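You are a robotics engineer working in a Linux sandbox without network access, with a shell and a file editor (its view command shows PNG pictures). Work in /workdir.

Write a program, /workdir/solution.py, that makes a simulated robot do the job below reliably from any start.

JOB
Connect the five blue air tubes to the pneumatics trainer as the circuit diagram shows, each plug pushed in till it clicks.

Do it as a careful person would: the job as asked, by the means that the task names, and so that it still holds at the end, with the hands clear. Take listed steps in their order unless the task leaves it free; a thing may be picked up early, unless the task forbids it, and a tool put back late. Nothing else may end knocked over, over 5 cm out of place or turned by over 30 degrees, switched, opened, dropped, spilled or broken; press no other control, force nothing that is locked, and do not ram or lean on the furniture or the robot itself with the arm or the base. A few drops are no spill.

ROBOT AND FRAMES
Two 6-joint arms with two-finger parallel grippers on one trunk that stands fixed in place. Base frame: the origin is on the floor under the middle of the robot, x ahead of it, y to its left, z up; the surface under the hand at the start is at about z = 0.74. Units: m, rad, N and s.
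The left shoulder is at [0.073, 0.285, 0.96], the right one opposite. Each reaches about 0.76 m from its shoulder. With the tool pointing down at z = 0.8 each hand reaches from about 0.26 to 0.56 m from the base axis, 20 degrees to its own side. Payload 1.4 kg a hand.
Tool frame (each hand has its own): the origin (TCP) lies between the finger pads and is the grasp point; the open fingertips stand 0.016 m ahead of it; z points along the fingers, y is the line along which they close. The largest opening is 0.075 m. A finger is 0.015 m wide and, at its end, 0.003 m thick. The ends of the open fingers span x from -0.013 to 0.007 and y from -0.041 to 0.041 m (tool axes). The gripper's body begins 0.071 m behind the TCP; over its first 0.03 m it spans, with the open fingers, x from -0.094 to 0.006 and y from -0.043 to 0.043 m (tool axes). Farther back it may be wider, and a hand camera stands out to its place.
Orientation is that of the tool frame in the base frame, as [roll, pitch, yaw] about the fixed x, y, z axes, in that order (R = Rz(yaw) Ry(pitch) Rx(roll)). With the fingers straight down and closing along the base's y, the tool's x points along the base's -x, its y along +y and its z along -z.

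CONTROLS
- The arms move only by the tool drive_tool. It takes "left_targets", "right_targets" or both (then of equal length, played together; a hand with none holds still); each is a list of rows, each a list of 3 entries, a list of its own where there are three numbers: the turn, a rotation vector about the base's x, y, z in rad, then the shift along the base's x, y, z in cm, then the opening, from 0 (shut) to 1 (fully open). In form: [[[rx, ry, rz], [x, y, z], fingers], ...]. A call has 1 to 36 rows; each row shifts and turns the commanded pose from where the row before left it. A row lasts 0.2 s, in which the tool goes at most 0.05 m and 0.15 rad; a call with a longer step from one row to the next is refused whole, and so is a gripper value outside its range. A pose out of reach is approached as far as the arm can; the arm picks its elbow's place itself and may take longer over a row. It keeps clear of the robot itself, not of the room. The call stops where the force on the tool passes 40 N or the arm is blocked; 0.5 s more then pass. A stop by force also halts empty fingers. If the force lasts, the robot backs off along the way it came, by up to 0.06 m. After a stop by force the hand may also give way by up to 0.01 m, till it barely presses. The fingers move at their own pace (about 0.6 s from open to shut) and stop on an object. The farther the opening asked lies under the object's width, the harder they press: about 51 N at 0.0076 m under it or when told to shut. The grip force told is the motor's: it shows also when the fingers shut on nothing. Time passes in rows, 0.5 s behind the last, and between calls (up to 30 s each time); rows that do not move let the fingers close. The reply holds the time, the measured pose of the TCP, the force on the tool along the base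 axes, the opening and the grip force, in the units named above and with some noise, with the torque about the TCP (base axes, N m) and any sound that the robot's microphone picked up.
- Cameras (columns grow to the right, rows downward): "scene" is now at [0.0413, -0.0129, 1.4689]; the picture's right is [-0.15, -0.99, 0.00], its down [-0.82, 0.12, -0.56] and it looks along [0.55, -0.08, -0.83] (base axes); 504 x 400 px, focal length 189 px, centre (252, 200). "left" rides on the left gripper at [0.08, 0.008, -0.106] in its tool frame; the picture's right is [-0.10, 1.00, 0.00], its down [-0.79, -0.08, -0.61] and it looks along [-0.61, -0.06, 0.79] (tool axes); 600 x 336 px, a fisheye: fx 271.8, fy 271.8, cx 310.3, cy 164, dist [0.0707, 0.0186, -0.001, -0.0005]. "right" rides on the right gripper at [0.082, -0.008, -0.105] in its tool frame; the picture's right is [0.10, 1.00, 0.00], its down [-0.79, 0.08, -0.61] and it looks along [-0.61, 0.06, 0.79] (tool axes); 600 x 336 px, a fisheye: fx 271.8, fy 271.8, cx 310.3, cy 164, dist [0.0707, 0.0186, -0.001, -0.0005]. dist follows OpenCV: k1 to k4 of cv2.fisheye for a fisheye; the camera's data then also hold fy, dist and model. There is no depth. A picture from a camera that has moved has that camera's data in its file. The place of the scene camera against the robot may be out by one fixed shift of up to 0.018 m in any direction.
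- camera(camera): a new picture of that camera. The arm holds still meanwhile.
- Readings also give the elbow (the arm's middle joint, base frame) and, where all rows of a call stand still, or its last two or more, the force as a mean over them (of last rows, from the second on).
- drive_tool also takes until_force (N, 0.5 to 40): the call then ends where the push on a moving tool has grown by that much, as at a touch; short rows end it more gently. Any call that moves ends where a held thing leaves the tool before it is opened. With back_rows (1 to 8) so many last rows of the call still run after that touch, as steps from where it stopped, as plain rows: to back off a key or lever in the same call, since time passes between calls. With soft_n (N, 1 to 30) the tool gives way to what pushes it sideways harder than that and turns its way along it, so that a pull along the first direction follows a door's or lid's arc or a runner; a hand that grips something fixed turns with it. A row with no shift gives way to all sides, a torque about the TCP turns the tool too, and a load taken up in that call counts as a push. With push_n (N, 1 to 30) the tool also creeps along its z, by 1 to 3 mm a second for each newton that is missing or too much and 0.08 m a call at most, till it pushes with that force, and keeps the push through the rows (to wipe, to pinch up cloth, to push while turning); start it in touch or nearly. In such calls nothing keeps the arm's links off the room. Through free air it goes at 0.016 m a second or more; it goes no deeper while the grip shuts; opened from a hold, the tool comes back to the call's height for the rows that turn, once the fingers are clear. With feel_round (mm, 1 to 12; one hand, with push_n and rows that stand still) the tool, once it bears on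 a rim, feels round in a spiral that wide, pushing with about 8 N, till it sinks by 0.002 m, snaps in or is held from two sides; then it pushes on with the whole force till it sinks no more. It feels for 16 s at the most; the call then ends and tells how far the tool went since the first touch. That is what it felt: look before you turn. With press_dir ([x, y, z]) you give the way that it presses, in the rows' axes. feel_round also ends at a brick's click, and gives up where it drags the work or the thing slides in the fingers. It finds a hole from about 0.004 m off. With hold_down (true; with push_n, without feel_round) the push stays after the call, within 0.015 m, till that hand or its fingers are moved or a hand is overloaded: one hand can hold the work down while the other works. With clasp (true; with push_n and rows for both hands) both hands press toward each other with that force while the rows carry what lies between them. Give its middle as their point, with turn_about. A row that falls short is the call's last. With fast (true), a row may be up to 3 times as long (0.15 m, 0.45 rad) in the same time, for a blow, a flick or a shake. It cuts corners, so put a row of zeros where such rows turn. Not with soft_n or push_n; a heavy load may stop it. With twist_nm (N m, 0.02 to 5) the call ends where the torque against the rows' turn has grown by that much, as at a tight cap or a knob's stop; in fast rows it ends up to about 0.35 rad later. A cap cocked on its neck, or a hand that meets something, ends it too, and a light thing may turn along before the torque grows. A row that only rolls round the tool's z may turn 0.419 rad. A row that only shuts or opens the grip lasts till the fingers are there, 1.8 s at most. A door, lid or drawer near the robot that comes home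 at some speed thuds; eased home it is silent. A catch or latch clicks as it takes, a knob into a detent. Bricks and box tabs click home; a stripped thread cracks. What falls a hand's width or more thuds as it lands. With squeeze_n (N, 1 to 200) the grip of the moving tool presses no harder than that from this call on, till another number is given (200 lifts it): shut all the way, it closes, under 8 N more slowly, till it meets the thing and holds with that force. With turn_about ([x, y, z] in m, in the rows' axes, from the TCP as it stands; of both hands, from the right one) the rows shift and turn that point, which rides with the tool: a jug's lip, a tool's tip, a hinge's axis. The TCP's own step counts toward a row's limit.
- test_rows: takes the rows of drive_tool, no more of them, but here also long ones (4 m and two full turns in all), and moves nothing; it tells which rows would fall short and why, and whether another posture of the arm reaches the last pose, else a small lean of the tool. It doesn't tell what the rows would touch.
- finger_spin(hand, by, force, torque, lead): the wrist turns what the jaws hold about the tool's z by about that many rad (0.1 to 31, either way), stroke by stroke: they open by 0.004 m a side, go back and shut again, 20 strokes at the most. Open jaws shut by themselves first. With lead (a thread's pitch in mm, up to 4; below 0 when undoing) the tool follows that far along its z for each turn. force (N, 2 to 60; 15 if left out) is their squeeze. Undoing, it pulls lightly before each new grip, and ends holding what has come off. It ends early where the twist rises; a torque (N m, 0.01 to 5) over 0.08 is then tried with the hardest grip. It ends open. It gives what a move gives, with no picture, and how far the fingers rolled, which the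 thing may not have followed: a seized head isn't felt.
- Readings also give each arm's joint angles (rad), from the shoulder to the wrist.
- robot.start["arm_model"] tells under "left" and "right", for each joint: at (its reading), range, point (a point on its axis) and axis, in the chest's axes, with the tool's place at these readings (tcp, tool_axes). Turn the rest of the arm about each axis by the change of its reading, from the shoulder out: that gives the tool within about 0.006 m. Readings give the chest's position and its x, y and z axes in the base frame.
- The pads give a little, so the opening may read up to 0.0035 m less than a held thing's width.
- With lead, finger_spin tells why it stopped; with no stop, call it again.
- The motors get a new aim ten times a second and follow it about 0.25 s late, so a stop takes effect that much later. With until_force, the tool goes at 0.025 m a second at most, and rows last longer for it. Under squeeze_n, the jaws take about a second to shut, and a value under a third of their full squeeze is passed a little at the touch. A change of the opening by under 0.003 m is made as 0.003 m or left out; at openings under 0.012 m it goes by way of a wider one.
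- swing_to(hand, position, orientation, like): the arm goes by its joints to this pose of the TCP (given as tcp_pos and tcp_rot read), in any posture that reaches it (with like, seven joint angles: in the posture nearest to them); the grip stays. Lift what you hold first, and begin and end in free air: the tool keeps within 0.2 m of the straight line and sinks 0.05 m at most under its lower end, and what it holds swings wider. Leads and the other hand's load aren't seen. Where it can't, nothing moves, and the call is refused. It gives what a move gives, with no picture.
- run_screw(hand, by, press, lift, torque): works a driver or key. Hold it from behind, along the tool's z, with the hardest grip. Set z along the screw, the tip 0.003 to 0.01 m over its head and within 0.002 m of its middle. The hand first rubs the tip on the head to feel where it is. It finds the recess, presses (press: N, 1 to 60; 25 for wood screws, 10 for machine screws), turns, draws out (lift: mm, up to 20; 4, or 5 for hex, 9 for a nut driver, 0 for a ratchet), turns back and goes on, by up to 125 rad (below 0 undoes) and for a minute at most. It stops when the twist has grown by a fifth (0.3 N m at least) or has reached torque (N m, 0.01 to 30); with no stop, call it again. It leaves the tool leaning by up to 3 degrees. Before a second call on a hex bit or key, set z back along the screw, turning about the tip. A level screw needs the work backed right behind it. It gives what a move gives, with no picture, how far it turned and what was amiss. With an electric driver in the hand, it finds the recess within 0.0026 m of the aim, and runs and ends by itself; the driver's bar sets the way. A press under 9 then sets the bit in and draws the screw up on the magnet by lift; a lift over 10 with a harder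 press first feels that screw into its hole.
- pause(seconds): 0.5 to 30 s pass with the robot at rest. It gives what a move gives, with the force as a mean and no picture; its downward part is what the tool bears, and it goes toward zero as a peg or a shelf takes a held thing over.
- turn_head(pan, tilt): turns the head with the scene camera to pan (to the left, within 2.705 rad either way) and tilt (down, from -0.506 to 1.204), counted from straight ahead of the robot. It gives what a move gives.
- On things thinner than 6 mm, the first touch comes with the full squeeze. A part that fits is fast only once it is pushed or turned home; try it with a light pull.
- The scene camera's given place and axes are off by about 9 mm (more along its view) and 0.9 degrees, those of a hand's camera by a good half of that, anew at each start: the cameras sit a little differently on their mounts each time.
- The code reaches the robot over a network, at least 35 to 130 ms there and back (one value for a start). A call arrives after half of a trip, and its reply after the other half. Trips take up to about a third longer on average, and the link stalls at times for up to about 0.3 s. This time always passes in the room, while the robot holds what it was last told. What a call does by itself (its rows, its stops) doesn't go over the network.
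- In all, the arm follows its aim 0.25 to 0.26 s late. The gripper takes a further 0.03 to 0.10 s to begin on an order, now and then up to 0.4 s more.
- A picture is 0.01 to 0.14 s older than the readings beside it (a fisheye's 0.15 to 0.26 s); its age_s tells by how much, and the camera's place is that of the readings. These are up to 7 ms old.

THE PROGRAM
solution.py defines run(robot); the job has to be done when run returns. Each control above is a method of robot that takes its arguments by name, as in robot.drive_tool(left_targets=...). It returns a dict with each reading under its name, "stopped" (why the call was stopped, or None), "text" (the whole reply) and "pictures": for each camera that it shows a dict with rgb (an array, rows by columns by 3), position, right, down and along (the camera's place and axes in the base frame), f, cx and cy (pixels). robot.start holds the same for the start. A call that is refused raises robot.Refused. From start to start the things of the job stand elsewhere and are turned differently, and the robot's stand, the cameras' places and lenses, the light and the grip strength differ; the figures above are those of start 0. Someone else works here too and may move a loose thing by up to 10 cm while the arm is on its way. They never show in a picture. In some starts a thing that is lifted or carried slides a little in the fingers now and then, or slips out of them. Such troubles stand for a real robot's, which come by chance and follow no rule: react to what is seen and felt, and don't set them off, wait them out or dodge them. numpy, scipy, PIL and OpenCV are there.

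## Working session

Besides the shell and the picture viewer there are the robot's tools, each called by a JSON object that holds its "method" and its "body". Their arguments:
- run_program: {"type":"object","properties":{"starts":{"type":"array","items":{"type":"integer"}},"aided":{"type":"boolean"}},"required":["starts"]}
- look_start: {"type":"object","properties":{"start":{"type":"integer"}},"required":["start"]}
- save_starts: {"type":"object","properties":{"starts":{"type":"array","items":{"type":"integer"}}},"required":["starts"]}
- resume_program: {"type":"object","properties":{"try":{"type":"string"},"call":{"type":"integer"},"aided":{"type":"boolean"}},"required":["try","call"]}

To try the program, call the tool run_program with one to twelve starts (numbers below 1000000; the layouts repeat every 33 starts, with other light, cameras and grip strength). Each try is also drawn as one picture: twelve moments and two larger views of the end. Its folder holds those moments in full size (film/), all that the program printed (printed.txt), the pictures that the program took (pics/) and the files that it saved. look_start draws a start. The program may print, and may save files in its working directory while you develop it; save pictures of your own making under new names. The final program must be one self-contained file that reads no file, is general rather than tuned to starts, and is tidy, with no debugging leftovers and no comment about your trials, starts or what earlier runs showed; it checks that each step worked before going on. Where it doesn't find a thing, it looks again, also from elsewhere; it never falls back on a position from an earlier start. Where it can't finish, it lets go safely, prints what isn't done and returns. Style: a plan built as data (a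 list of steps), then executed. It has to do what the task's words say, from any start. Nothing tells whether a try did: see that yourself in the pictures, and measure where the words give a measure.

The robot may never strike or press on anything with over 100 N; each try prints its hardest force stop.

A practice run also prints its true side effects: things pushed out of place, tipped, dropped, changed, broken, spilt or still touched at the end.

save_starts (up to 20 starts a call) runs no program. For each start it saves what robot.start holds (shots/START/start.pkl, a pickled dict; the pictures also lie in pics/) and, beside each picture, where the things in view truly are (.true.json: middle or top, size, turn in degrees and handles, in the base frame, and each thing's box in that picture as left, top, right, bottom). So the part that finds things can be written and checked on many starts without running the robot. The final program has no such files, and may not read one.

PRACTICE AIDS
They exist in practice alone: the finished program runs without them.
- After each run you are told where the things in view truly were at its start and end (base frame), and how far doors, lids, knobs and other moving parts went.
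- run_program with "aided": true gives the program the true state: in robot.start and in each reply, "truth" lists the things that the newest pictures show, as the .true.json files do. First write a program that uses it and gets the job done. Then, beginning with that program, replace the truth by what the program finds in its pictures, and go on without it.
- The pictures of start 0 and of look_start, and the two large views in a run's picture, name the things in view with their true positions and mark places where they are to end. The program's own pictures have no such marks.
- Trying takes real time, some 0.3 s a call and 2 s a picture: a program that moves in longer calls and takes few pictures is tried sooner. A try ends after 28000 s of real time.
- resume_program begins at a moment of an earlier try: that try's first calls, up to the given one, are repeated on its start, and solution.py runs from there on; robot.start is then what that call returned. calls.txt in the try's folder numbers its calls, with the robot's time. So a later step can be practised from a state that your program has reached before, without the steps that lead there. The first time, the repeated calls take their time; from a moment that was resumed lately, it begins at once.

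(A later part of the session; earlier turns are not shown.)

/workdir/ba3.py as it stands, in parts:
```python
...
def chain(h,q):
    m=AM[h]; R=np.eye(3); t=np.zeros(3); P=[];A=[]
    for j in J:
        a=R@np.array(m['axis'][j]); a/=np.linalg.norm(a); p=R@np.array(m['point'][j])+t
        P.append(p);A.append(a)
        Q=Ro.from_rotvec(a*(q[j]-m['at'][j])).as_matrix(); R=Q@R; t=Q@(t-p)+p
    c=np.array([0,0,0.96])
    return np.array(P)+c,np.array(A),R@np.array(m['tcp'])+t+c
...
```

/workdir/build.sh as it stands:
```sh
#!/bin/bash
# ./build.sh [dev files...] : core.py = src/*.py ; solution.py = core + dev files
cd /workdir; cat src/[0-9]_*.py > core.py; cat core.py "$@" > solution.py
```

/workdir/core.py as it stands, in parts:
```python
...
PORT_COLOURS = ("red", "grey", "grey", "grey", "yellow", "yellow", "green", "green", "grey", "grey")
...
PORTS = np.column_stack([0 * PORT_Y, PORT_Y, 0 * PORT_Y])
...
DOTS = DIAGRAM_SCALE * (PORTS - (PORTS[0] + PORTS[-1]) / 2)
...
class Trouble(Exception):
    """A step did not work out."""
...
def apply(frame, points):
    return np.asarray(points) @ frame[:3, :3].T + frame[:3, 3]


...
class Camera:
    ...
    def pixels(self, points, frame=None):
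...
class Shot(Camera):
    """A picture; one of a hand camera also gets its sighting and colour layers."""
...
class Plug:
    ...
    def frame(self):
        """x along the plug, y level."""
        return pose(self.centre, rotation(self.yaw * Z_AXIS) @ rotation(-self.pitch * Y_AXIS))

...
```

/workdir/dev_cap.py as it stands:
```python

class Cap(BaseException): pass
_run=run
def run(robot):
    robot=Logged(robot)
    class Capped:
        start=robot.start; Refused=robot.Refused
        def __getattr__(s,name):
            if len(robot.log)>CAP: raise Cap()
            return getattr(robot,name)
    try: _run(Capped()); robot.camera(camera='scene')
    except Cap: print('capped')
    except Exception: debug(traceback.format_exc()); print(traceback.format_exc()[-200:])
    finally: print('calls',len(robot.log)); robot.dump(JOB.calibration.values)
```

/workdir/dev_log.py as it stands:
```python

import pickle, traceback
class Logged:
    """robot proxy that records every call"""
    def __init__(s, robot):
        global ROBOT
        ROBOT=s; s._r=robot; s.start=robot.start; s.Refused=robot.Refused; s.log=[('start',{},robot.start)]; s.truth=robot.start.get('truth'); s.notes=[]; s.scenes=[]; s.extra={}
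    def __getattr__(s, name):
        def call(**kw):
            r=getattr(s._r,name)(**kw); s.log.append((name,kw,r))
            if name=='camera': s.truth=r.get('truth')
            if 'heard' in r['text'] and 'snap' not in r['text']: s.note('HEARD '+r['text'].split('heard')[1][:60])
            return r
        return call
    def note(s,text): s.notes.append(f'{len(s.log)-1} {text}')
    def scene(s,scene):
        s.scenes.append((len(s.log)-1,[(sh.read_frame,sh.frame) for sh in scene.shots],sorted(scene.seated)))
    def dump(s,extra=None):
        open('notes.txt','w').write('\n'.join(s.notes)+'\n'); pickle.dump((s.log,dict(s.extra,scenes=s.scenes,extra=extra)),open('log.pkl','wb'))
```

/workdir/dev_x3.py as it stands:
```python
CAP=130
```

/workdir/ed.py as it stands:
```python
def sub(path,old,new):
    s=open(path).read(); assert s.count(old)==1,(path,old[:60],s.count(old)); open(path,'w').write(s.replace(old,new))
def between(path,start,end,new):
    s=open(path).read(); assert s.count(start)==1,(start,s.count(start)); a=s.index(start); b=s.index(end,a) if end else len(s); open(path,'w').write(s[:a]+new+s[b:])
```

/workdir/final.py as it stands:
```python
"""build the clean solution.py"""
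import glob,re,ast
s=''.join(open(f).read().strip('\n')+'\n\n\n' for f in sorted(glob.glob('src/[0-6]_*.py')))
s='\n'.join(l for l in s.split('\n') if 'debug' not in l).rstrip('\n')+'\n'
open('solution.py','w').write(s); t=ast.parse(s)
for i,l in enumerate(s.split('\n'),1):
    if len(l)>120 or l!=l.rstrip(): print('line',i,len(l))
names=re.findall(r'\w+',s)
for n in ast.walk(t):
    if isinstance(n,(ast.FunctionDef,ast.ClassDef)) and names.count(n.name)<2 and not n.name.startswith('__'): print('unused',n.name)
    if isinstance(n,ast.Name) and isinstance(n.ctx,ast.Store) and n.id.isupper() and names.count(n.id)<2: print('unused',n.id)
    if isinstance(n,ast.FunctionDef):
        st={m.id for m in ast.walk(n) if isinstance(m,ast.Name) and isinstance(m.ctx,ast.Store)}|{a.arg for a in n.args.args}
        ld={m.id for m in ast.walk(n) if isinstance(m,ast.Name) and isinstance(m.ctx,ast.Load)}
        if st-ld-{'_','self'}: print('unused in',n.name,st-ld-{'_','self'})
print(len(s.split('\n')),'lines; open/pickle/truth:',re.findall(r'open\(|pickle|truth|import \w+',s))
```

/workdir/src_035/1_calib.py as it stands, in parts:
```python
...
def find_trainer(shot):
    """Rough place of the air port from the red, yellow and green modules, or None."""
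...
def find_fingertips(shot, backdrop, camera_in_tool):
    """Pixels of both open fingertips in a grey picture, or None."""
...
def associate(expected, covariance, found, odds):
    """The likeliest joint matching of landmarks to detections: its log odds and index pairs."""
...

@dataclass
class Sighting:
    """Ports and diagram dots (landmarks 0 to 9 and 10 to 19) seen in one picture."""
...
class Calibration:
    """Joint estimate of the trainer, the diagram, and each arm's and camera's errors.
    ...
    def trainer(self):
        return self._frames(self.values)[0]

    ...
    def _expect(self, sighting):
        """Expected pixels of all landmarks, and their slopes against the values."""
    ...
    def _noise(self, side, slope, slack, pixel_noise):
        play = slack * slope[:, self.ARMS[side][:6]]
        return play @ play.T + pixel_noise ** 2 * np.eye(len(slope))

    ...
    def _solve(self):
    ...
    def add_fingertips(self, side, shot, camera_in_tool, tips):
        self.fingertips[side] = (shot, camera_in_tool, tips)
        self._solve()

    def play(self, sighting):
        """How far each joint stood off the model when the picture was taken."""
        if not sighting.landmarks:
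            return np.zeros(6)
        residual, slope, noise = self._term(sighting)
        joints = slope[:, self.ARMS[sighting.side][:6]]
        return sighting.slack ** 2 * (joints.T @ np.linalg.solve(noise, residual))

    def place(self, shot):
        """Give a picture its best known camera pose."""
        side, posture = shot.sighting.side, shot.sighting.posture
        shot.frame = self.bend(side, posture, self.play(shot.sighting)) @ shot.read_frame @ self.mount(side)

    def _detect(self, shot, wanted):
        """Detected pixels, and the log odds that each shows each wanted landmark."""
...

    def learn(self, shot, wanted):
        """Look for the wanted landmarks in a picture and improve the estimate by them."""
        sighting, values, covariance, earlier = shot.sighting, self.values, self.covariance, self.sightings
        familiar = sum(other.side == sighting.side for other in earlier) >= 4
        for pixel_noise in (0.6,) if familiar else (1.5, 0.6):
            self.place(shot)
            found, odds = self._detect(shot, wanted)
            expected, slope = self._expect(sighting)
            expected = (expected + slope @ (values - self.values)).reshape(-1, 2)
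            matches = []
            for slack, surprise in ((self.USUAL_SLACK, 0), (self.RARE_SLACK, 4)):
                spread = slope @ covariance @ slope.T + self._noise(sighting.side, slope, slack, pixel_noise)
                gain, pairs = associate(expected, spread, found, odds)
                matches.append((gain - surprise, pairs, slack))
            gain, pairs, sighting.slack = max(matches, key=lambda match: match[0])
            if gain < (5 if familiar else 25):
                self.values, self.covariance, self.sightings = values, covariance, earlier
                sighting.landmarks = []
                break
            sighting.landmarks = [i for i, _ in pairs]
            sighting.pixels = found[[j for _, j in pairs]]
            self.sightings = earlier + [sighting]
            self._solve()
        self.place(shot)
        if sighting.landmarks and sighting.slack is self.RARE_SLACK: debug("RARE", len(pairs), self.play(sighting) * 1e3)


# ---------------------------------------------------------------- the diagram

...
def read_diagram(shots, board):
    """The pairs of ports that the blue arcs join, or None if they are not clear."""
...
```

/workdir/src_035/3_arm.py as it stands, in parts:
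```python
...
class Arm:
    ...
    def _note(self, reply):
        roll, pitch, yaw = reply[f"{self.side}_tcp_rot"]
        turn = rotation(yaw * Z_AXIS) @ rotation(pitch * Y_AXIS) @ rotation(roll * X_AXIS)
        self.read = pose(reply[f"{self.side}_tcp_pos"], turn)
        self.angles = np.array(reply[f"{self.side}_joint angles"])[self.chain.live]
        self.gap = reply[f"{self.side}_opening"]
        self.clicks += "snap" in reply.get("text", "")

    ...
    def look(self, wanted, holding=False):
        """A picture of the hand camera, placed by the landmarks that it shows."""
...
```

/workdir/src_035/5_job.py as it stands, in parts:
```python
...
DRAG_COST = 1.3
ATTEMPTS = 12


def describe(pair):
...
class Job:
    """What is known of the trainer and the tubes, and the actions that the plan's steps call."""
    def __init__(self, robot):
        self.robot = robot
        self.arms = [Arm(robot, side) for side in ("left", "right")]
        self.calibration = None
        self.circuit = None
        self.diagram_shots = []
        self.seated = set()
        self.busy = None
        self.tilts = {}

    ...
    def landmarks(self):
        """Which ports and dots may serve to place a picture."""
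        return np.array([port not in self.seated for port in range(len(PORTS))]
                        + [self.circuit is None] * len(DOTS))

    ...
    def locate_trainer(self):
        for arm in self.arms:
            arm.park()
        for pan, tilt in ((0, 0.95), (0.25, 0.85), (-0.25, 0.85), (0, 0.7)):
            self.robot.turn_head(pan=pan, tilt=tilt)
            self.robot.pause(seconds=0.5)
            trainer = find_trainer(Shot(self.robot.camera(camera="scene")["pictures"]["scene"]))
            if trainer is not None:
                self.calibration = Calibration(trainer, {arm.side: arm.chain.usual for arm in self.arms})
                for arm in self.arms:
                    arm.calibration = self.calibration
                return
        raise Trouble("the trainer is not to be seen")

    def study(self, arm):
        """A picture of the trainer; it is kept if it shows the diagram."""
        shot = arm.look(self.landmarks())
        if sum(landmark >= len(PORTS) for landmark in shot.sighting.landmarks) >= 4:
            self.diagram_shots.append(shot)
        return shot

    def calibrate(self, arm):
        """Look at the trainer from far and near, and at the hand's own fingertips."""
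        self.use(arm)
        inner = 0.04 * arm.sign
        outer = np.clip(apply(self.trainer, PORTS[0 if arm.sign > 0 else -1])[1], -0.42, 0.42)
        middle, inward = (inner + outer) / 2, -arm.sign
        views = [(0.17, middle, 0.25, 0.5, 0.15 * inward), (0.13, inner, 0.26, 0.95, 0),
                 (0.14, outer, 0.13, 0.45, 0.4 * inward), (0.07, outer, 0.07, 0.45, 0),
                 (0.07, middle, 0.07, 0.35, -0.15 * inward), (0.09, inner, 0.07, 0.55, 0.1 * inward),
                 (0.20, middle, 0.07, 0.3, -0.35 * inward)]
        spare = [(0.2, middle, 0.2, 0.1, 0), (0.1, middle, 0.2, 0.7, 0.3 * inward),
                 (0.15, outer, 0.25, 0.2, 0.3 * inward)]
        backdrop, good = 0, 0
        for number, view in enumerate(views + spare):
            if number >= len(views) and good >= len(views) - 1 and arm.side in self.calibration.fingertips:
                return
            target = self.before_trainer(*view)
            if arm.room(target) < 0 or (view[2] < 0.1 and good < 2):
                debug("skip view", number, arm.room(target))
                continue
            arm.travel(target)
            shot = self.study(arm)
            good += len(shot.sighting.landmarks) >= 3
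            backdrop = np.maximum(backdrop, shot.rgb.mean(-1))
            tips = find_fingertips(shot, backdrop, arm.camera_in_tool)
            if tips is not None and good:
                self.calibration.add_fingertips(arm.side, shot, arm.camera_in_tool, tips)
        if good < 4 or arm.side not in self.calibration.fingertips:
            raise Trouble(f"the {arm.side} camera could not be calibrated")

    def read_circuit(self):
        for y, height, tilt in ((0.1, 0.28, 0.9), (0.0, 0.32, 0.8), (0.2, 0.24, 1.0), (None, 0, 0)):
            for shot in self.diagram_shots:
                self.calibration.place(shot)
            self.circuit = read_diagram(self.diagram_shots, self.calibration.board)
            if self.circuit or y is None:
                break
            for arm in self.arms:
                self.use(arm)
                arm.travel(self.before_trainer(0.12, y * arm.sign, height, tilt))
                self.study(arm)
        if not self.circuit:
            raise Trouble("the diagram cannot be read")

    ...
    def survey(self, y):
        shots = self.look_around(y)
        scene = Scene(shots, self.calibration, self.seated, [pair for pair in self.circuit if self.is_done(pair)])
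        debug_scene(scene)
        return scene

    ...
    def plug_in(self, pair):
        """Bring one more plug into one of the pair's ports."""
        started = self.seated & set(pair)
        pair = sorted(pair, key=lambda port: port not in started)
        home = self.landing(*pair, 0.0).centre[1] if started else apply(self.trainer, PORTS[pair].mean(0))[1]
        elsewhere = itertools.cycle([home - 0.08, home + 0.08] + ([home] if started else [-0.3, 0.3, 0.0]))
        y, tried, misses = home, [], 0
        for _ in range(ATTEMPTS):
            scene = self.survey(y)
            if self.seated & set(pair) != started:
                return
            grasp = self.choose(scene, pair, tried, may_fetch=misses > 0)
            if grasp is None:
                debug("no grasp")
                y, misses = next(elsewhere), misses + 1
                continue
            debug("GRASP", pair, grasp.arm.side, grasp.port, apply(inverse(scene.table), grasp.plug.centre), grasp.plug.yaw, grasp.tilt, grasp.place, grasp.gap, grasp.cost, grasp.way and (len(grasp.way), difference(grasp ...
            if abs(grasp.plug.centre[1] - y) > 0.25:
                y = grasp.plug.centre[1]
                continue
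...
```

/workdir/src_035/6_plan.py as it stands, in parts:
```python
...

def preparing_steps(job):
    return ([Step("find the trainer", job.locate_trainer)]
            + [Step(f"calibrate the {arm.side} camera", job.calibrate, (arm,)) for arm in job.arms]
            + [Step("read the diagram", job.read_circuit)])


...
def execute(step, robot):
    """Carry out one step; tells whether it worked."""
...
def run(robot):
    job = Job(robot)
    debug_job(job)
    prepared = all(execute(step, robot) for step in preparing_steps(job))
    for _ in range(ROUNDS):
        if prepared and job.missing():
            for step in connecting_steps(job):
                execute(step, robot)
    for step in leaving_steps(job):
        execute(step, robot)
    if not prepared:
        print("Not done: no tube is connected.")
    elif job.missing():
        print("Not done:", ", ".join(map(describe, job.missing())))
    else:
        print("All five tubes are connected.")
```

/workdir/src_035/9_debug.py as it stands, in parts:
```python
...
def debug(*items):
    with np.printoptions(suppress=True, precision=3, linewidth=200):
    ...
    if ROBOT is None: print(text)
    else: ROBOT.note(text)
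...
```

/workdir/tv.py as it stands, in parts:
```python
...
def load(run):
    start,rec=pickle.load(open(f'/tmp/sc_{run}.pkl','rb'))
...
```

```bash
cd /workdir && export OMP_NUM_THREADS=1 OPENBLAS_NUM_THREADS=1; cat > /tmp/e.py <<'EOF'
from ed import *
p='src/1_calib.py'
sub(p,'''@dataclass
class Sighting:''','''def misplacement(shots, frame, marks, find):
    """The shift along a frame's y at which most pictures show the row of marks, each in its colour."""
    shifts = np.arange(-0.15, 0.15, 0.001)[:, None] * frame[:3, 1]
    votes = np.zeros(len(shifts))
    for shot in shots:
        found, colours = find(shot, frame)
        gaps = shot.pixels(apply(frame, marks) + shifts[:, None])[:, :, None] - found
        alike = np.array(PORT_COLOURS)[:, None] == colours
        votes += (alike * np.exp(-(gaps ** 2).sum(-1) / 3 ** 2)).sum((1, 2))
    debug_votes(votes)
    return shifts[votes.argmax()]


@dataclass
class Sighting:''')
between(p,'    def learn(self, shot, wanted):','# ---------------------------------------------------------------- the diagram','''    def _match(self, shot, wanted, values, covariance, pixel_noise, least_odds):
        """Note in a picture's sighting where it shows the landmarks that an estimate expects, if anywhere."""
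        sighting = shot.sighting
        self.place(shot)
        found, odds = self._detect(shot, wanted)
        expected, slope = self._expect(sighting)
        expected = (expected + slope @ (values - self.values)).reshape(-1, 2)
        matches = []
        for slack, surprise in ((self.USUAL_SLACK, 0), (self.RARE_SLACK, 4)):
            spread = slope @ covariance @ slope.T + self._noise(sighting.side, slope, slack, pixel_noise)
            gain, pairs = associate(expected, spread, found, odds)
            matches.append((gain - surprise, pairs, slack))
        gain, pairs, sighting.slack = max(matches, key=lambda match: match[0])
        sighting.landmarks = [i for i, _ in pairs] if gain >= least_odds else []
        sighting.pixels = found[[j for _, j in pairs]]

    def learn(self, shot, wanted):
        """Look for the wanted landmarks in a picture and improve the estimate by them."""
        sighting, values, covariance, earlier = shot.sighting, self.values, self.covariance, self.sightings
        familiar = sum(other.side == sighting.side for other in earlier) >= 4
        for pixel_noise in (0.6,) if familiar else (1.5, 0.6):
            self._match(shot, wanted, values, covariance, pixel_noise, 5 if familiar else 25)
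            if not sighting.landmarks:
                self.values, self.covariance, self.sightings = values, covariance, earlier
                break
            self.sightings = earlier + [sighting]
            self._solve()
        self.place(shot)
        if sighting.landmarks and sighting.slack is self.RARE_SLACK: debug("RARE", len(sighting.landmarks), self.play(sighting) * 1e3)

    def realign(self, shots, wanted):
        """Check on all pictures together that neither ports nor dots were taken for their neighbours."""
        for _ in range(3):
            for shot in shots:
                self.place(shot)
            ports = misplacement(shots, self.trainer, PORTS, find_ports)
            dots = misplacement(shots, self.board, DOTS, find_dots)
            if np.linalg.norm([ports, dots]) < 0.006:
                return
            debug("REALIGN", ports * 1e3, dots * 1e3)
            self.values = self.values.copy()
            self.values[:3] += ports
            self.values[4:7] += (dots - ports) @ self.trainer[:3, :3]
            for shot in shots:
                shot.sighting.landmarks = []
                self._match(shot, wanted, self.values, self.covariance, 1.5, 5)
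            self.sightings = [shot.sighting for shot in shots if shot.sighting.landmarks]
            self._solve()
        raise Trouble("the pictures do not agree on where the ports are")


''')
p='src/5_job.py'
sub(p,'''        self.diagram_shots = []
''','''        self.studies = []
''')
sub(p,'''        """A picture of the trainer; it is kept if it shows the diagram."""
        shot = arm.look(self.landmarks())
        if sum(landmark >= len(PORTS) for landmark in shot.sighting.landmarks) >= 4:
            self.diagram_shots.append(shot)
        return shot
''','''        """A picture of the trainer and the diagram, which is kept."""
        self.studies.append(arm.look(self.landmarks()))
        return self.studies[-1]
''')
sub(p,'''arm.side in self.calibration.fingertips:
                return
''','''arm.side in self.calibration.fingertips:
                break
''')
sub(p,'''            raise Trouble(f"the {arm.side} camera could not be calibrated")
''','''            raise Trouble(f"the {arm.side} camera could not be calibrated")
        self.calibration.realign(self.studies, self.landmarks())
''')
sub(p,'''            for shot in self.diagram_shots:
                self.calibration.place(shot)
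            self.circuit = read_diagram(self.diagram_shots, self.calibration.board)
''','''            shots = [shot for shot in self.studies if sum(mark >= len(PORTS) for mark in shot.sighting.landmarks) >= 4]
            for shot in shots:
                self.calibration.place(shot)
            self.circuit = read_diagram(shots, self.calibration.board)
''')
sub(p,'''ATTEMPTS = 12
''','''ATTEMPTS = 12
TIME_LIMIT = 3000
''')
sub(p,'''        for _ in range(ATTEMPTS):
            scene = self.survey(y)
''','''        for _ in range(ATTEMPTS):
            if max(arm.clock for arm in self.arms) > TIME_LIMIT:
                raise Trouble("it takes too long")
            scene = self.survey(y)
''')
sub('src/3_arm.py','''        self.clicks += "snap"''','''        self.clock = reply["clock"]
        self.clicks += "snap"''')
open('src/9_debug.py','a').write('''VOTES=[]
def debug_votes(v):
    k=v.argmax(); VOTES.append((round(float(v[k]),1),round(float(v[abs(np.arange(len(v))-k)>10].max()),1),int(k-150))); debug('votes',VOTES[-1])
''')
EOF
PYTHONPATH=. python3 /tmp/e.py && ./build.sh dev_log.py dev_cap.py dev_x3.py && cat > t48.py <<'EOF'
"""offline calibration from logged pictures, with the first guess of the air port shifted:  t48.py dy,dy RUN..."""
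import sys,pickle,numpy as np,time,core as m
np.set_printoptions(suppress=True,precision=4,linewidth=200)
notes=[]
m.debug=lambda *a: notes.append(a)
def calib(log,dy):
    class R: start=log[0][2]; Refused=RuntimeError
    job=m.Job(R); arms={a.side:a for a in job.arms}; rows=[]; side=None
    for n,k,r in log[1:]:
        if n!='camera':
            for a in job.arms: a._note(r)
            continue
        if k['camera']=='scene':
            t=m.find_trainer(m.Shot(r['pictures']['scene']))
            if t is not None:
                job.calibration=m.Calibration(t+[0,dy,0],{a.side:a.chain.usual for a in job.arms})
                for a in job.arms: a.calibration=job.calibration
            continue
        if k['camera']!=side:
            if side:
                rows.append(job.calibration.values[[1,5]].copy()); job.calibration.realign(job.studies,job.landmarks())
            if side=='right': break
            side=k['camera']; backdrop=0; good=0; cnt=0
        cnt+=1
        if side=='right' and cnt>7: job.calibration.realign(job.studies,job.landmarks()); break
        arm=arms[side]; R.camera=staticmethod(lambda camera:r)
        shot=job.study(arm); good+=len(shot.sighting.landmarks)>=3
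        backdrop=np.maximum(backdrop,shot.rgb.mean(-1)); tips=m.find_fingertips(shot,backdrop,arm.camera_in_tool)
        if tips is not None and good: job.calibration.add_fingertips(side,shot,arm.camera_in_tool,tips)
    return job,rows
if __name__=='__main__':
  for run in sys.argv[2:]:
    log,ex=pickle.load(open(f'runs/{run}/log.pkl','rb')); log=log[:60]
    for dy in map(float,sys.argv[1].split(',')):
        notes.clear(); m.VOTES.clear(); t=time.time()
        try: job,rows=calib(log,dy)
        except m.Trouble as e: print(run,dy,'TROUBLE',e); continue
        c=job.calibration
        ref=ex['extra'][:6] if ex.get('extra') is not None else c.values[:6]*0
        print(run,dy,'err',((c.values[:6]-ref)*1e3).round(1),'first',((rows[0]-c.values[[1,5]])*1e3).round(),'realigned',sum(n[0]=='REALIGN' for n in notes),m.VOTES,sum(len(s.landmarks) for s in c.sightings),round(time.time()-t,1),flush=True)
EOF
python3 t48.py 0,-0.02,0.02 037_start1017; python3 t48.py 0,-0.04,0.04 $(ls runs | grep ^032_ | head -4)
```

```text
037_start1017 0.0 err [ -0.  -45.    0.   -0.3   0.1  45.2] first [ 46. -45.] realigned 1 [(27.7, 15.4, -45), (39.2, 14.7, 0), (27.8, 14.4, 0), (39.1, 14.7, 0), (53.9, 28.0, 0), (82.1, 33.3, 0)] 151 7.3
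037_start1017 -0.02 err [  0.1 -44.9  -0.   -0.6   0.2  45.2] first [1. 0.] realigned 0 [(27.7, 14.4, 0), (39.1, 14.7, 0), (55.8, 28.0, 0), (82.0, 33.3, 0)] 151 5.7
037_start1017 0.02 err [ -0.  -45.    0.   -0.4   0.1  45.2] first [ 46. -45.] realigned 1 [(28.7, 15.4, -45), (39.2, 14.7, 0), (27.7, 14.4, 0), (39.1, 14.7, 0), (54.9, 28.0, 0), (82.1, 33.3, 0)] 151 6.8
032_start115 0.0 err [ 1.  -0.2 -0.7  2.2  0.1 -0. ] first [-1.  0.] realigned 0 [(36.1, 17.6, 0), (44.2, 18.6, 0), (65.6, 26.5, 0), (85.5, 36.4, 0)] 163 5.8
032_start115 -0.04 err [ 1.  -0.2 -0.6  2.3  0.1 -0. ] first [-1.  0.] realigned 0 [(36.1, 17.6, 0), (44.2, 18.6, 0), (65.6, 26.5, 0), (85.5, 36.4, 0)] 163 5.8
032_start115 0.04 err [ 1.  -0.2 -0.7  2.2  0.1 -0. ] first [-1. 27.] realigned 1 [(36.0, 17.5, 0), (44.1, 18.6, -27), (36.1, 17.6, 0), (44.2, 18.6, 0), (65.6, 26.5, 0), (85.5, 36.4, 0)] 163 7.0
032_start116 0.0 err [ 1.   0.1 -0.5  1.7 -0.3  0. ] first [1. 0.] realigned 0 [(36.3, 18.2, 0), (40.6, 16.4, 0), (65.7, 26.1, 0), (83.9, 36.1, 0)] 163 5.8
032_start116 -0.04 err [ 1.   0.1 -0.5  1.7 -0.3  0. ] first [1. 0.] realigned 0 [(36.2, 18.2, 0), (40.6, 16.4, 0), (65.7, 26.1, 0), (83.9, 36.1, 0)] 163 5.8
032_start116 0.04 err [ 1.   0.1 -0.5  1.8 -0.3  0. ] first [1. 0.] realigned 0 [(36.3, 18.2, 0), (40.6, 16.4, 0), (65.7, 26.1, 0), (83.9, 36.1, 0)] 163 5.8
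032_start119 0.0 err [ 0.6 -0.  -0.3  1.6 -0.2 -0. ] first [-0. -0.] realigned 0 [(34.9, 17.5, 0), (41.1, 17.7, 0), (62.0, 24.4, 0), (83.2, 36.3, 0)] 159 5.9
032_start119 -0.04 err [ 0.6 -0.1 -0.3  1.6 -0.1 -0. ] first [-0. -0.] realigned 0 [(34.9, 17.5, 0), (41.1, 17.7, 0), (62.0, 24.4, 0), (83.2, 36.3, 0)] 159 5.7
032_start119 0.04 err [ 0.6 -0.  -0.3  1.6 -0.2 -0. ] first [-0. -0.] realigned 0 [(34.9, 17.5, 0), (41.1, 17.7, 0), (63.0, 24.3, 0), (83.2, 36.2, 0)] 157 5.7
032_start120 0.0 err [ 1.5 -0.8  0.3 -0.  -0.5  0. ] first [-0. -0.] realigned 0 [(39.0, 18.5, 0), (41.2, 18.6, 0), (69.9, 26.4, 0), (82.3, 37.2, 0)] 167 5.7
032_start120 -0.04 err [ 1.5 -0.8  0.3 -0.  -0.5 -0. ] first [-1. -0.] realigned 0 [(39.0, 18.5, 0), (41.2, 18.6, 0), (69.9, 26.4, 0), (82.3, 37.2, 0)] 166 5.6
032_start120 0.04 err [ 1.5 -0.8  0.2 -0.  -0.5  0. ] first [-1. 27.] realigned 1 [(39.0, 18.4, 0), (41.0, 18.6, -27), (39.0, 18.5, 0), (41.2, 18.6, 0), (69.9, 26.4, 0), (82.3, 37.2, 0)] 167 6.8
```

```bash
cd /workdir && export OMP_NUM_THREADS=1 OPENBLAS_NUM_THREADS=1; cat > /tmp/e.py <<'EOF'
from ed import *
p='src/6_plan.py'
sub(p,'def preparing_steps(job):','def preparing_steps(job, arms):')
sub(p,'job.calibrate, (arm,)) for arm in job.arms]','job.calibrate, (arm,)) for arm in arms]')
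sub(p,'''    prepared = all(execute(step, robot) for step in preparing_steps(job))
''','''    prepared = any(all(execute(step, robot) for step in preparing_steps(job, arms))
                   for arms in (job.arms, job.arms[::-1]))
''')
p='src/5_job.py'
sub(p,'''                for arm in self.arms:
                    arm.calibration = self.calibration
''','''                self.studies = []
                for arm in self.arms:
                    arm.calibration, arm.play = self.calibration, np.zeros(6)
''')
EOF
PYTHONPATH=. python3 /tmp/e.py && ./build.sh dev_log.py dev_cap.py dev_x3.py; R=$(ls runs/0{22,23,29,30,31,32}_*/log.pkl | cut -d/ -f2); A=$(echo "$R" | awk 'NR%2'); B=$(echo "$R" | awk 'NR%2==0'); (python3 t48.py 0,0.03,-0.03 $A > /tmp/a.txt &  python3 t48.py 0,0.03,-0.03 $B > /tmp/b.txt; wait); cat /tmp/a.txt /tmp/b.txt > /tmp/c.txt; wc -l /tmp/c.txt; grep -v "realigned 0" /tmp/c.txt | cut -c1-230; python3 - <<'EOF'
import re,numpy as np
E=[];V=[]
for l in open('/tmp/c.txt'):
    E.append([float(x) for x in re.search(r'err \[(.*?)\]',l).group(1).split()])
    v=eval(re.search(r'(\[\(.*\)\])',l).group(1))[-4:]; V.append([a/b for a,b,c in v]+[abs(c) for a,b,c in v])
print(np.abs(E).max(0),np.min(V,0).round(2),np.max(V,0).round(2))
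EOF
```

```text
126 /tmp/c.txt
023_start25 -0.03 err [ 0.5  0.  -0.3  2.3 -0.1 -0.1] first [-46.  45.] realigned 1 [(38.0, 17.5, 45), (47.1, 20.3, 0), (38.1, 17.6, 0), (47.2, 20.4, 0), (70.7, 31.4, 0), (86.4, 37.1, 0)] 170 7.6
031_start108 0.03 err [ 2.3 -0.4 -0.7 -0.6 -0.1  0. ] first [ 44. -45.] realigned 1 [(30.5, 17.2, -45), (36.7, 16.3, 0), (29.8, 17.3, 0), (36.7, 16.3, 0), (65.9, 28.1, 0), (80.7, 32.9, 0)] 161 8.6
031_start111 0.03 err [ 0.8 -0.3 -0.4  1.  -0.2 -0.1] first [ -2. -49.] realigned 1 [(34.0, 16.9, 0), (25.7, 17.2, 52), (34.8, 17.4, 0), (45.2, 18.5, 0), (62.9, 26.3, 0), (83.1, 36.0, 0)] 153 8.2
022_start9 0.03 err [ 1.4 -0.2 -0.3  0.3 -0.2 -0.2] first [ -0. -27.] realigned 1 [(37.1, 19.4, 0), (41.9, 16.7, 27), (37.2, 19.5, 0), (42.1, 16.7, 0), (64.9, 26.3, 0), (86.3, 35.8, 0)] 166 8.5
029_start38 -0.03 err [ 1.5 -0.1 -0.6  0.9 -0.4 -0.1] first [-45.  45.] realigned 1 [(31.0, 16.0, 45), (40.0, 16.5, 0), (31.2, 16.1, 0), (39.9, 16.4, 0), (58.3, 22.9, 0), (80.9, 34.2, 0)] 153 8.0
029_start41 0.03 err [ 1.   0.  -0.8  1.6  0.  -0. ] first [ 45. -45.] realigned 1 [(31.2, 16.2, -45), (40.0, 18.5, 0), (30.7, 16.4, 0), (40.1, 18.5, 0), (62.6, 25.2, 0), (82.9, 36.1, 0)] 160 8.0
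030_start63 0.03 err [ 1.2  0.  -0.4  0.6 -0.1 -0.2] first [ 44. -45.] realigned 1 [(35.6, 18.3, -45), (47.0, 20.5, 0), (35.1, 17.6, 0), (46.9, 20.4, 0), (68.6, 28.2, 0), (81.3, 36.3, 0)] 163 8.1
031_start109 0.03 err [ 1.2  0.2 -0.5 -0.7  0.  -0.1] first [ 45. -45.] realigned 1 [(35.6, 18.2, -45), (51.1, 22.2, 0), (35.5, 18.2, 0), (50.8, 22.0, 0), (62.9, 24.9, 0), (89.9, 39.0, 0)] 166 8.6
031_start114 -0.03 err [ 1.2 -0.2 -0.3 -0.4 -0.1  0. ] first [-1. 23.] realigned 1 [(32.6, 16.3, -1), (29.6, 14.7, -28), (38.5, 17.8, 0), (44.2, 19.6, 0), (65.3, 26.4, 0), (86.2, 38.8, 0)] 165 8.4
032_start115 0.03 err [ 1.  -0.2 -0.7  2.3  0.1 -0. ] first [-1. 27.] realigned 1 [(36.0, 17.5, 0), (44.1, 18.6, -27), (36.1, 17.6, 0), (44.2, 18.6, 0), (65.6, 26.5, 0), (85.5, 36.4, 0)] 163 8.5
032_start122 0.03 err [ 1.1 -0.1 -0.2  0.4 -0.4 -0.1] first [ -2. -27.] realigned 1 [(38.4, 19.2, 0), (38.7, 16.6, 27), (37.4, 18.2, 0), (38.8, 16.5, 0), (67.3, 26.1, 0), (81.2, 34.0, 0)] 161 8.9
032_start127 -0.03 err [ 1.8 -0.4 -0.5 -0.2 -0.4  0.1] first [  0. -27.] realigned 1 [(40.0, 18.5, 0), (38.8, 15.7, 27), (40.1, 18.6, 0), (39.0, 15.7, 0), (67.0, 25.4, 0), (83.4, 35.6, 0)] 160 8.2
032_start131 -0.03 err [ 1.2 -0.  -0.7  0.8  0.  -0.1] first [-46.  45.] realigned 1 [(34.1, 16.3, 45), (45.7, 19.1, 0), (34.5, 16.4, 0), (44.9, 18.4, 0), (67.3, 27.1, 0), (86.7, 38.3, 0)] 165 7.3
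[2.4 0.8 0.8 2.6 0.5 0.2] [1.72 2.17 2.05 2.2  0.   0.   0.   0.  ] [2.22 2.77 2.71 2.46 0.   1.   0.   0.  ]
```

```bash
cd /workdir && cat > dev_x3.py <<'EOF'
CAP=135
_rc=Job.read_circuit; _n=[0]
def rc(self):
    _n[0]+=1
    debug('world',self.calibration.values[:8]*1e3)
    if _n[0]==1: raise Trouble('forced')
    _rc(self)
Job.read_circuit=rc
EOF
./build.sh dev_log.py dev_cap.py dev_x3.py
```

```text
(no output)
```

{"method": "run_program", "body": {"starts": [1017,1040], "aided": true}}

```text
start 1017: the program ran to its end; ended at 194 s after 135 calls; force stops 0; side effects: air tube a is still touched; picture: runs/038_start1017/film.png
truly, at the start (base frame, m): blue air tube middle [0.37, 0.444, 0.744]; tube plug middle [0.479, 0.478, 0.746], turned -94.0 degrees; tube plug middle [0.473, 0.394, 0.746], turned -94.0 degrees; blue air tube middle [0.299, 0.206, 0.744]; tube plug middle [0.392, 0.273, 0.746], turned -75.0 degrees; tube plug middle [0.413, 0.192, 0.746], turned -75.0 degrees; blue air tube middle [0.41, 0.225, 0.748]; tube plug middle [0.522, 0.222, 0.746], turned -113.0 degrees; tube plug middle [0.49, 0.145, 0.746], turned -113.0 degrees; blue air tube middle [0.328, 0.065, 0.744]; tube plug middle [0.431, 0.114, 0.746], turned -86.0 degrees; tube plug middle [0.437, 0.03, 0.746], turned -86.0 degrees; blue air tube middle [0.382, -0.226, 0.744]; tube plug middle [0.495, -0.211, 0.746], turned -104.0 degrees; tube plug middle [0.475, -0.293, 0.746], turned -104.0 degrees
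truly, at the end (base frame, m): blue air tube middle [0.413, 0.357, 0.768]; tube plug middle [0.505, 0.405, 0.786], turned -90.0 degrees; tube plug middle [0.529, 0.325, 0.784], turned -91.0 degrees; blue air tube middle [0.299, 0.206, 0.744]; tube plug middle [0.392, 0.273, 0.746], turned -75.0 degrees; tube plug middle [0.413, 0.192, 0.746], turned -75.0 degrees; blue air tube middle [0.41, 0.225, 0.748]; tube plug middle [0.522, 0.222, 0.746], turned -113.0 degrees; tube plug middle [0.49, 0.145, 0.746], turned -113.0 degrees; blue air tube middle [0.328, 0.065, 0.744]; tube plug middle [0.431, 0.114, 0.746], turned -86.0 degrees; tube plug middle [0.437, 0.03, 0.746], turned -86.0 degrees; blue air tube middle [0.382, -0.226, 0.744]; tube plug middle [0.475, -0.293, 0.746], turned -104.0 degrees; circuit diagram middle [0.718, 0.09, 0.873], turned -92.0 degrees; teal t-shirt middle [0.448, -0.691, 0.77], its own corners (two of the hem, then the upper outer ends) [[0.37, -0.67, 0.742], [0.437, -0.719, 0.744], [0.436, -0.776, 0.741], [0.393, -0.601, 0.741]], the middle of its top edge [0.546, -0.715, 0.749], 17% lying open
Could not read the diagram: forced
capped
calls 136

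start 1040: the program ran to its end; ended at 191 s after 135 calls; force stops 0; side effects: air tube b is still touched; picture: runs/038_start1040/film.png
truly, at the start (base frame, m): blue air tube middle [0.375, 0.235, 0.748]; tube plug middle [0.446, 0.325, 0.746], turned -60.0 degrees; tube plug middle [0.49, 0.249, 0.746], turned -63.0 degrees; blue air tube middle [0.356, 0.216, 0.745]; tube plug middle [0.455, 0.166, 0.747], turned -139.0 degrees; tube plug middle [0.407, 0.114, 0.746], turned -132.0 degrees; blue air tube middle [0.377, -0.031, 0.744]; tube plug middle [0.472, 0.031, 0.746], turned -79.0 degrees; tube plug middle [0.489, -0.051, 0.746], turned -79.0 degrees; blue air tube middle [0.356, -0.218, 0.744]; tube plug middle [0.435, -0.142, 0.746], turned -63.0 degrees; tube plug middle [0.474, -0.217, 0.746], turned -63.0 degrees; blue air tube middle [0.303, -0.316, 0.744]; tube plug middle [0.405, -0.265, 0.746], turned -85.0 degrees; tube plug middle [0.413, -0.348, 0.746], turned -85.0 degrees
truly, at the end (base frame, m): blue air tube middle [0.379, 0.297, 0.784]; tube plug middle [0.529, 0.305, 0.785], turned -90.0 degrees; tube plug middle [0.411, 0.222, 0.804], turned -93.0 degrees; blue air tube middle [0.304, 0.262, 0.763]; tube plug middle [0.343, 0.185, 0.813], turned -166.0 degrees; tube plug middle [0.357, 0.162, 0.746], turned -135.0 degrees; blue air tube middle [0.377, -0.031, 0.744]; tube plug middle [0.472, 0.031, 0.746], turned -79.0 degrees; tube plug middle [0.489, -0.051, 0.746], turned -79.0 degrees; blue air tube middle [0.356, -0.218, 0.744]; tube plug middle [0.435, -0.142, 0.746], turned -63.0 degrees; tube plug middle [0.474, -0.217, 0.746], turned -63.0 degrees; blue air tube middle [0.303, -0.316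, 0.744]; tube plug middle [0.405, -0.265, 0.746], turned -85.0 degrees; tube plug middle [0.413, -0.348, 0.746], turned -85.0 degrees; circuit diagram middle [0.718, -0.015, 0.873], turned -92.0 degrees
Could not read the diagram: forced
capped
calls 136
```

```bash
cd /workdir && for r in runs/038_*; do echo $r; grep -vE "lag|approach" $r/notes.txt | cut -c1-150; done
```

```text
runs/038_start1017
19 votes (29.9, 14.6, -45)
19 votes (38.2, 14.7, 0)
19 REALIGN [  0.1 -45.   -0. ] [0. 0. 0.]
19 votes (29.8, 14.5, 0)
19 votes (38.0, 14.6, 0)
35 votes (57.0, 27.1, 0)
35 votes (81.0, 33.2, 0)
35 world [ 539.5  403.9  783.7   -2.4  171.9 -312.7  111.3  -33.1]
55 votes (27.2, 14.6, 0)
55 votes (41.7, 17.5, 0)
71 votes (57.2, 29.2, 0)
71 votes (83.5, 33.9, 0)
71 world [ 539.7  404.   783.6   -2.2  172.  -312.7  111.3  -30.9]
71 diagram [(0, 1), (2, 6), (3, 4), (5, 8), (7, 9)] [1.    0.964 1.    0.983 1.   ] 0.5774
80 options [('l', 1, 0.393, 0.2), ('l', 0, 0.477, 0.2), ('l', 1, 0.143, 5.2), ('l', 0, 0.222, 5.2), ('l', 1, 0.19, 5.9)]
80 GRASP [0, 1] left 1 [-0.068 -0.011  0.006] -0.0722 0.45 -0.01 0.03 0.2072 None
82 refit [ 0.132 -0.046  0.054] 0.6225 [0.713 0.711 0.998] [-1.7 -0.8 -1.2 -0.7 -1.   0. ]
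85 at grasp [-0.6  0.3  1.   6.9  5.7 -5.8]
86 closed 0.0104 [-0.4  0.   0.9  5.2  5.9 -6.6]
94 held 0.0104 [-2.2  0.2  0.5  1.  -8.4 -6. ] [-1.2  0.2  0.5  1.  -7.3 -6. ] [0.994 0.89  0.901]
99 held 0.0104 [-0.8  0.  -1.5  0.7 -0.3  1. ] [-0.2  0.  -2.3  0.7 -0.9  1. ] [0.8   0.979 0.941]
102 probe [-0.052 -0.016  0.023] [4.  0.9 0.1] 0.8748
103 pulse 22 [ 6.8  0.  -0.5] True
115 certainty 38.8795
115 partner ok [-72.  141.7 -37.8] 38.4679
115 options [('l', 0, 0.466, 0.0)]
115 GRASP [1, 0] left 0 [-0.085  0.062  0.006] 0.6714 0.45 -0.01 0.03 0.0 None
117 refit [ 0.272 -0.284  0.149] 0.5763 [0.698 0.611 0.999] [-1.2 -0.1 -1.2  0.4 -0.2  0. ]
120 at grasp [-0.1 -0.8  1.5  1.3  5.8 -0.7]
121 closed 0.0104 [ 1.2 -0.5  2.   2.5  4.3 -0.7]
129 held 0.0104 [-1.9  0.6 -0.1 -1.9 -8.4 -8. ] [-0.7  0.7  0.  -1.9 -9.2 -8. ] [0.996 0.898 0.974]
134 held 0.0104 [ 0.1 -0.1 -1.5  0.4 -0.2  1. ] [ 0.5 -0.1 -2.6  0.4 -3.3  1. ] [0.448 0.885 0.986]
runs/038_start1040
19 votes (40.7, 19.4, 0)
19 votes (44.8, 19.4, 0)
35 votes (69.9, 28.3, 0)
35 votes (86.8, 37.9, 0)
35 world [ 539.9  304.6  783.3   -1.8  172.7 -317.5  110.9  -36.1]
55 votes (30.1, 10.8, 0)
55 votes (41.9, 18.6, 0)
71 votes (68.0, 28.4, 0)
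71 votes (85.9, 37.9, 0)
71 world [ 539.7  304.7  783.3   -2.3  172.7 -317.5  110.8  -36.9]
71 diagram [(0, 1), (2, 6), (3, 4), (5, 8), (7, 9)] [1.    0.964 1.    0.982 1.   ] 0.4767
80 options [('l', 0, 0.325, 0.1), ('l', 1, 0.249, 0.1), ('l', 1, 0.115, 1.8), ('l', 0, 0.166, 1.9), ('l', 1, -0.052, 6.4)]
80 GRASP [0, 1] left 0 [-0.095  0.02   0.006] 0.5295 0.45 -0.01 0.03 0.0598 None
82 refit [ 0.026 -0.077  0.717] 0.6565 [0.737 0.745 0.998] [-1.2 -0.2 -0.7 -0.1 -1.8 -2. ]
85 at grasp [-1.2 -0.6  0.8  0.8 -0.8  3.1]
86 closed 0.0103 [-2.   0.5  1.   7.   4.8  5.7]
93 held 0.0103 [-0.4  1.1 -1.3  0.4 -8.5 -9. ] [  0.3   1.1  -1.1   0.4 -10.   -9. ] [1.    0.942 0.998]
98 held 0.0103 [ 0.2  1.2 -1.8  0.1  0.1  1. ] [ 0.3  1.2 -2.4  0.1 -0.7  1. ] [0.783 0.963 0.998]
103 probe [-0.018 -0.019 -0.021] [4.2 1.9 2.3] 0.3413
108 probe [ 1.2  0.1 -0.1] [5.  0.8 0. ] 0.8609
109 pulse 22 [ 7.7 -0.4  0. ] True
121 certainty 40.2643
121 partner ok [ -39.6 -113.1  -37.4] -16.2171
121 options [('l', 1, 0.192, 0.0)]
121 GRASP [0, 1] left 1 [-0.052 -0.113  0.005] -0.283 0.45 -0.01 0.03 0.0 None
123 refit [-0.3 -0.2  1.3] 0.6724 [0.693 0.771 0.981] [-1.3  0.2 -1.4 -0.5  0.7  0. ]
126 at grasp [ 0.3 -0.9  1.1 -1.7  1.5  0.9]
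127 closed 0.0105 [ 0.3 -0.6  1.1 -1.6  1.6  0.9]
135 held 0.0105 [-0.4 -0.4 -0.3  2.  -8.1 -9. ] [ 0.5 -0.4 -0.5  2.  -9.2 -9. ] [1.    0.949 0.939]
```

```bash
cd /workdir && python3 final.py && cp solution.py solution_039.py && cp -r src src_039 && diff solution_035.py solution.py | head -150
```

```text
unused run
1843 lines; open/pickle/truth: ['import itertools', 'import dataclass', 'import cv2', 'import numpy']
393a394,405
> def misplacement(shots, frame, marks, find):
>     """The shift along a frame's y at which most pictures show the row of marks, each in its colour."""
>     shifts = np.arange(-0.15, 0.15, 0.001)[:, None] * frame[:3, 1]
>     votes = np.zeros(len(shifts))
>     for shot in shots:
>         found, colours = find(shot, frame)
>         gaps = shot.pixels(apply(frame, marks) + shifts[:, None])[:, :, None] - found
>         alike = np.array(PORT_COLOURS)[:, None] == colours
>         votes += (alike * np.exp(-(gaps ** 2).sum(-1) / 3 ** 2)).sum((1, 2))
>     return shifts[votes.argmax()]
> 
> 
549a562,577
>     def _match(self, shot, wanted, values, covariance, pixel_noise, least_odds):
>         """Note in a picture's sighting where it shows the landmarks that an estimate expects, if anywhere."""
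>         sighting = shot.sighting
>         self.place(shot)
>         found, odds = self._detect(shot, wanted)
>         expected, slope = self._expect(sighting)
>         expected = (expected + slope @ (values - self.values)).reshape(-1, 2)
>         matches = []
>         for slack, surprise in ((self.USUAL_SLACK, 0), (self.RARE_SLACK, 4)):
>             spread = slope @ covariance @ slope.T + self._noise(sighting.side, slope, slack, pixel_noise)
>             gain, pairs = associate(expected, spread, found, odds)
>             matches.append((gain - surprise, pairs, slack))
>         gain, pairs, sighting.slack = max(matches, key=lambda match: match[0])
>         sighting.landmarks = [i for i, _ in pairs] if gain >= least_odds else []
>         sighting.pixels = found[[j for _, j in pairs]]
> 
555,565c583,584
<             self.place(shot)
<             found, odds = self._detect(shot, wanted)
<             expected, slope = self._expect(sighting)
<             expected = (expected + slope @ (values - self.values)).reshape(-1, 2)
<             matches = []
<             for slack, surprise in ((self.USUAL_SLACK, 0), (self.RARE_SLACK, 4)):
<                 spread = slope @ covariance @ slope.T + self._noise(sighting.side, slope, slack, pixel_noise)
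<                 gain, pairs = associate(expected, spread, found, odds)
<                 matches.append((gain - surprise, pairs, slack))
<             gain, pairs, sighting.slack = max(matches, key=lambda match: match[0])
<             if gain < (5 if familiar else 25):
---
>             self._match(shot, wanted, values, covariance, pixel_noise, 5 if familiar else 25)
>             if not sighting.landmarks:
567d585
<                 sighting.landmarks = []
569,570d586
<             sighting.landmarks = [i for i, _ in pairs]
<             sighting.pixels = found[[j for _, j in pairs]]
574a591,609
>     def realign(self, shots, wanted):
>         """Check on all pictures together that neither ports nor dots were taken for their neighbours."""
>         for _ in range(3):
>             for shot in shots:
>                 self.place(shot)
>             ports = misplacement(shots, self.trainer, PORTS, find_ports)
>             dots = misplacement(shots, self.board, DOTS, find_dots)
>             if np.linalg.norm([ports, dots]) < 0.006:
>                 return
>             self.values = self.values.copy()
>             self.values[:3] += ports
>             self.values[4:7] += (dots - ports) @ self.trainer[:3, :3]
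>             for shot in shots:
>                 shot.sighting.landmarks = []
>                 self._match(shot, wanted, self.values, self.covariance, 1.5, 5)
>             self.sightings = [shot.sighting for shot in shots if shot.sighting.landmarks]
>             self._solve()
>         raise Trouble("the pictures do not agree on where the ports are")
> 
1014a1050
>         self.clock = reply["clock"]
1281a1318
> TIME_LIMIT = 3000
1310c1347
<         self.diagram_shots = []
---
>         self.studies = []
1351a1389
>                 self.studies = []
1353c1391
<                     arm.calibration = self.calibration
---
>                     arm.calibration, arm.play = self.calibration, np.zeros(6)
1358,1362c1396,1398
<         """A picture of the trainer; it is kept if it shows the diagram."""
<         shot = arm.look(self.landmarks())
<         if sum(landmark >= len(PORTS) for landmark in shot.sighting.landmarks) >= 4:
<             self.diagram_shots.append(shot)
<         return shot
---
>         """A picture of the trainer and the diagram, which is kept."""
>         self.studies.append(arm.look(self.landmarks()))
>         return self.studies[-1]
1379c1415
<                 return
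---
>                 break
1391a1428
>         self.calibration.realign(self.studies, self.landmarks())
1395c1432,1433
<             for shot in self.diagram_shots:
---
>             shots = [shot for shot in self.studies if sum(mark >= len(PORTS) for mark in shot.sighting.landmarks) >= 4]
>             for shot in shots:
1397c1435
<             self.circuit = read_diagram(self.diagram_shots, self.calibration.board)
---
>             self.circuit = read_diagram(shots, self.calibration.board)
1714a1753,1754
>             if max(arm.clock for arm in self.arms) > TIME_LIMIT:
>                 raise Trouble("it takes too long")
1761c1801
< def preparing_steps(job):
---
> def preparing_steps(job, arms):
1763c1803
<             + [Step(f"calibrate the {arm.side} camera", job.calibrate, (arm,)) for arm in job.arms]
---
>             + [Step(f"calibrate the {arm.side} camera", job.calibrate, (arm,)) for arm in arms]
1789c1829,1830
<     prepared = all(execute(step, robot) for step in preparing_steps(job))
---
>     prepared = any(all(execute(step, robot) for step in preparing_steps(job, arms))
>                    for arms in (job.arms, job.arms[::-1]))
```

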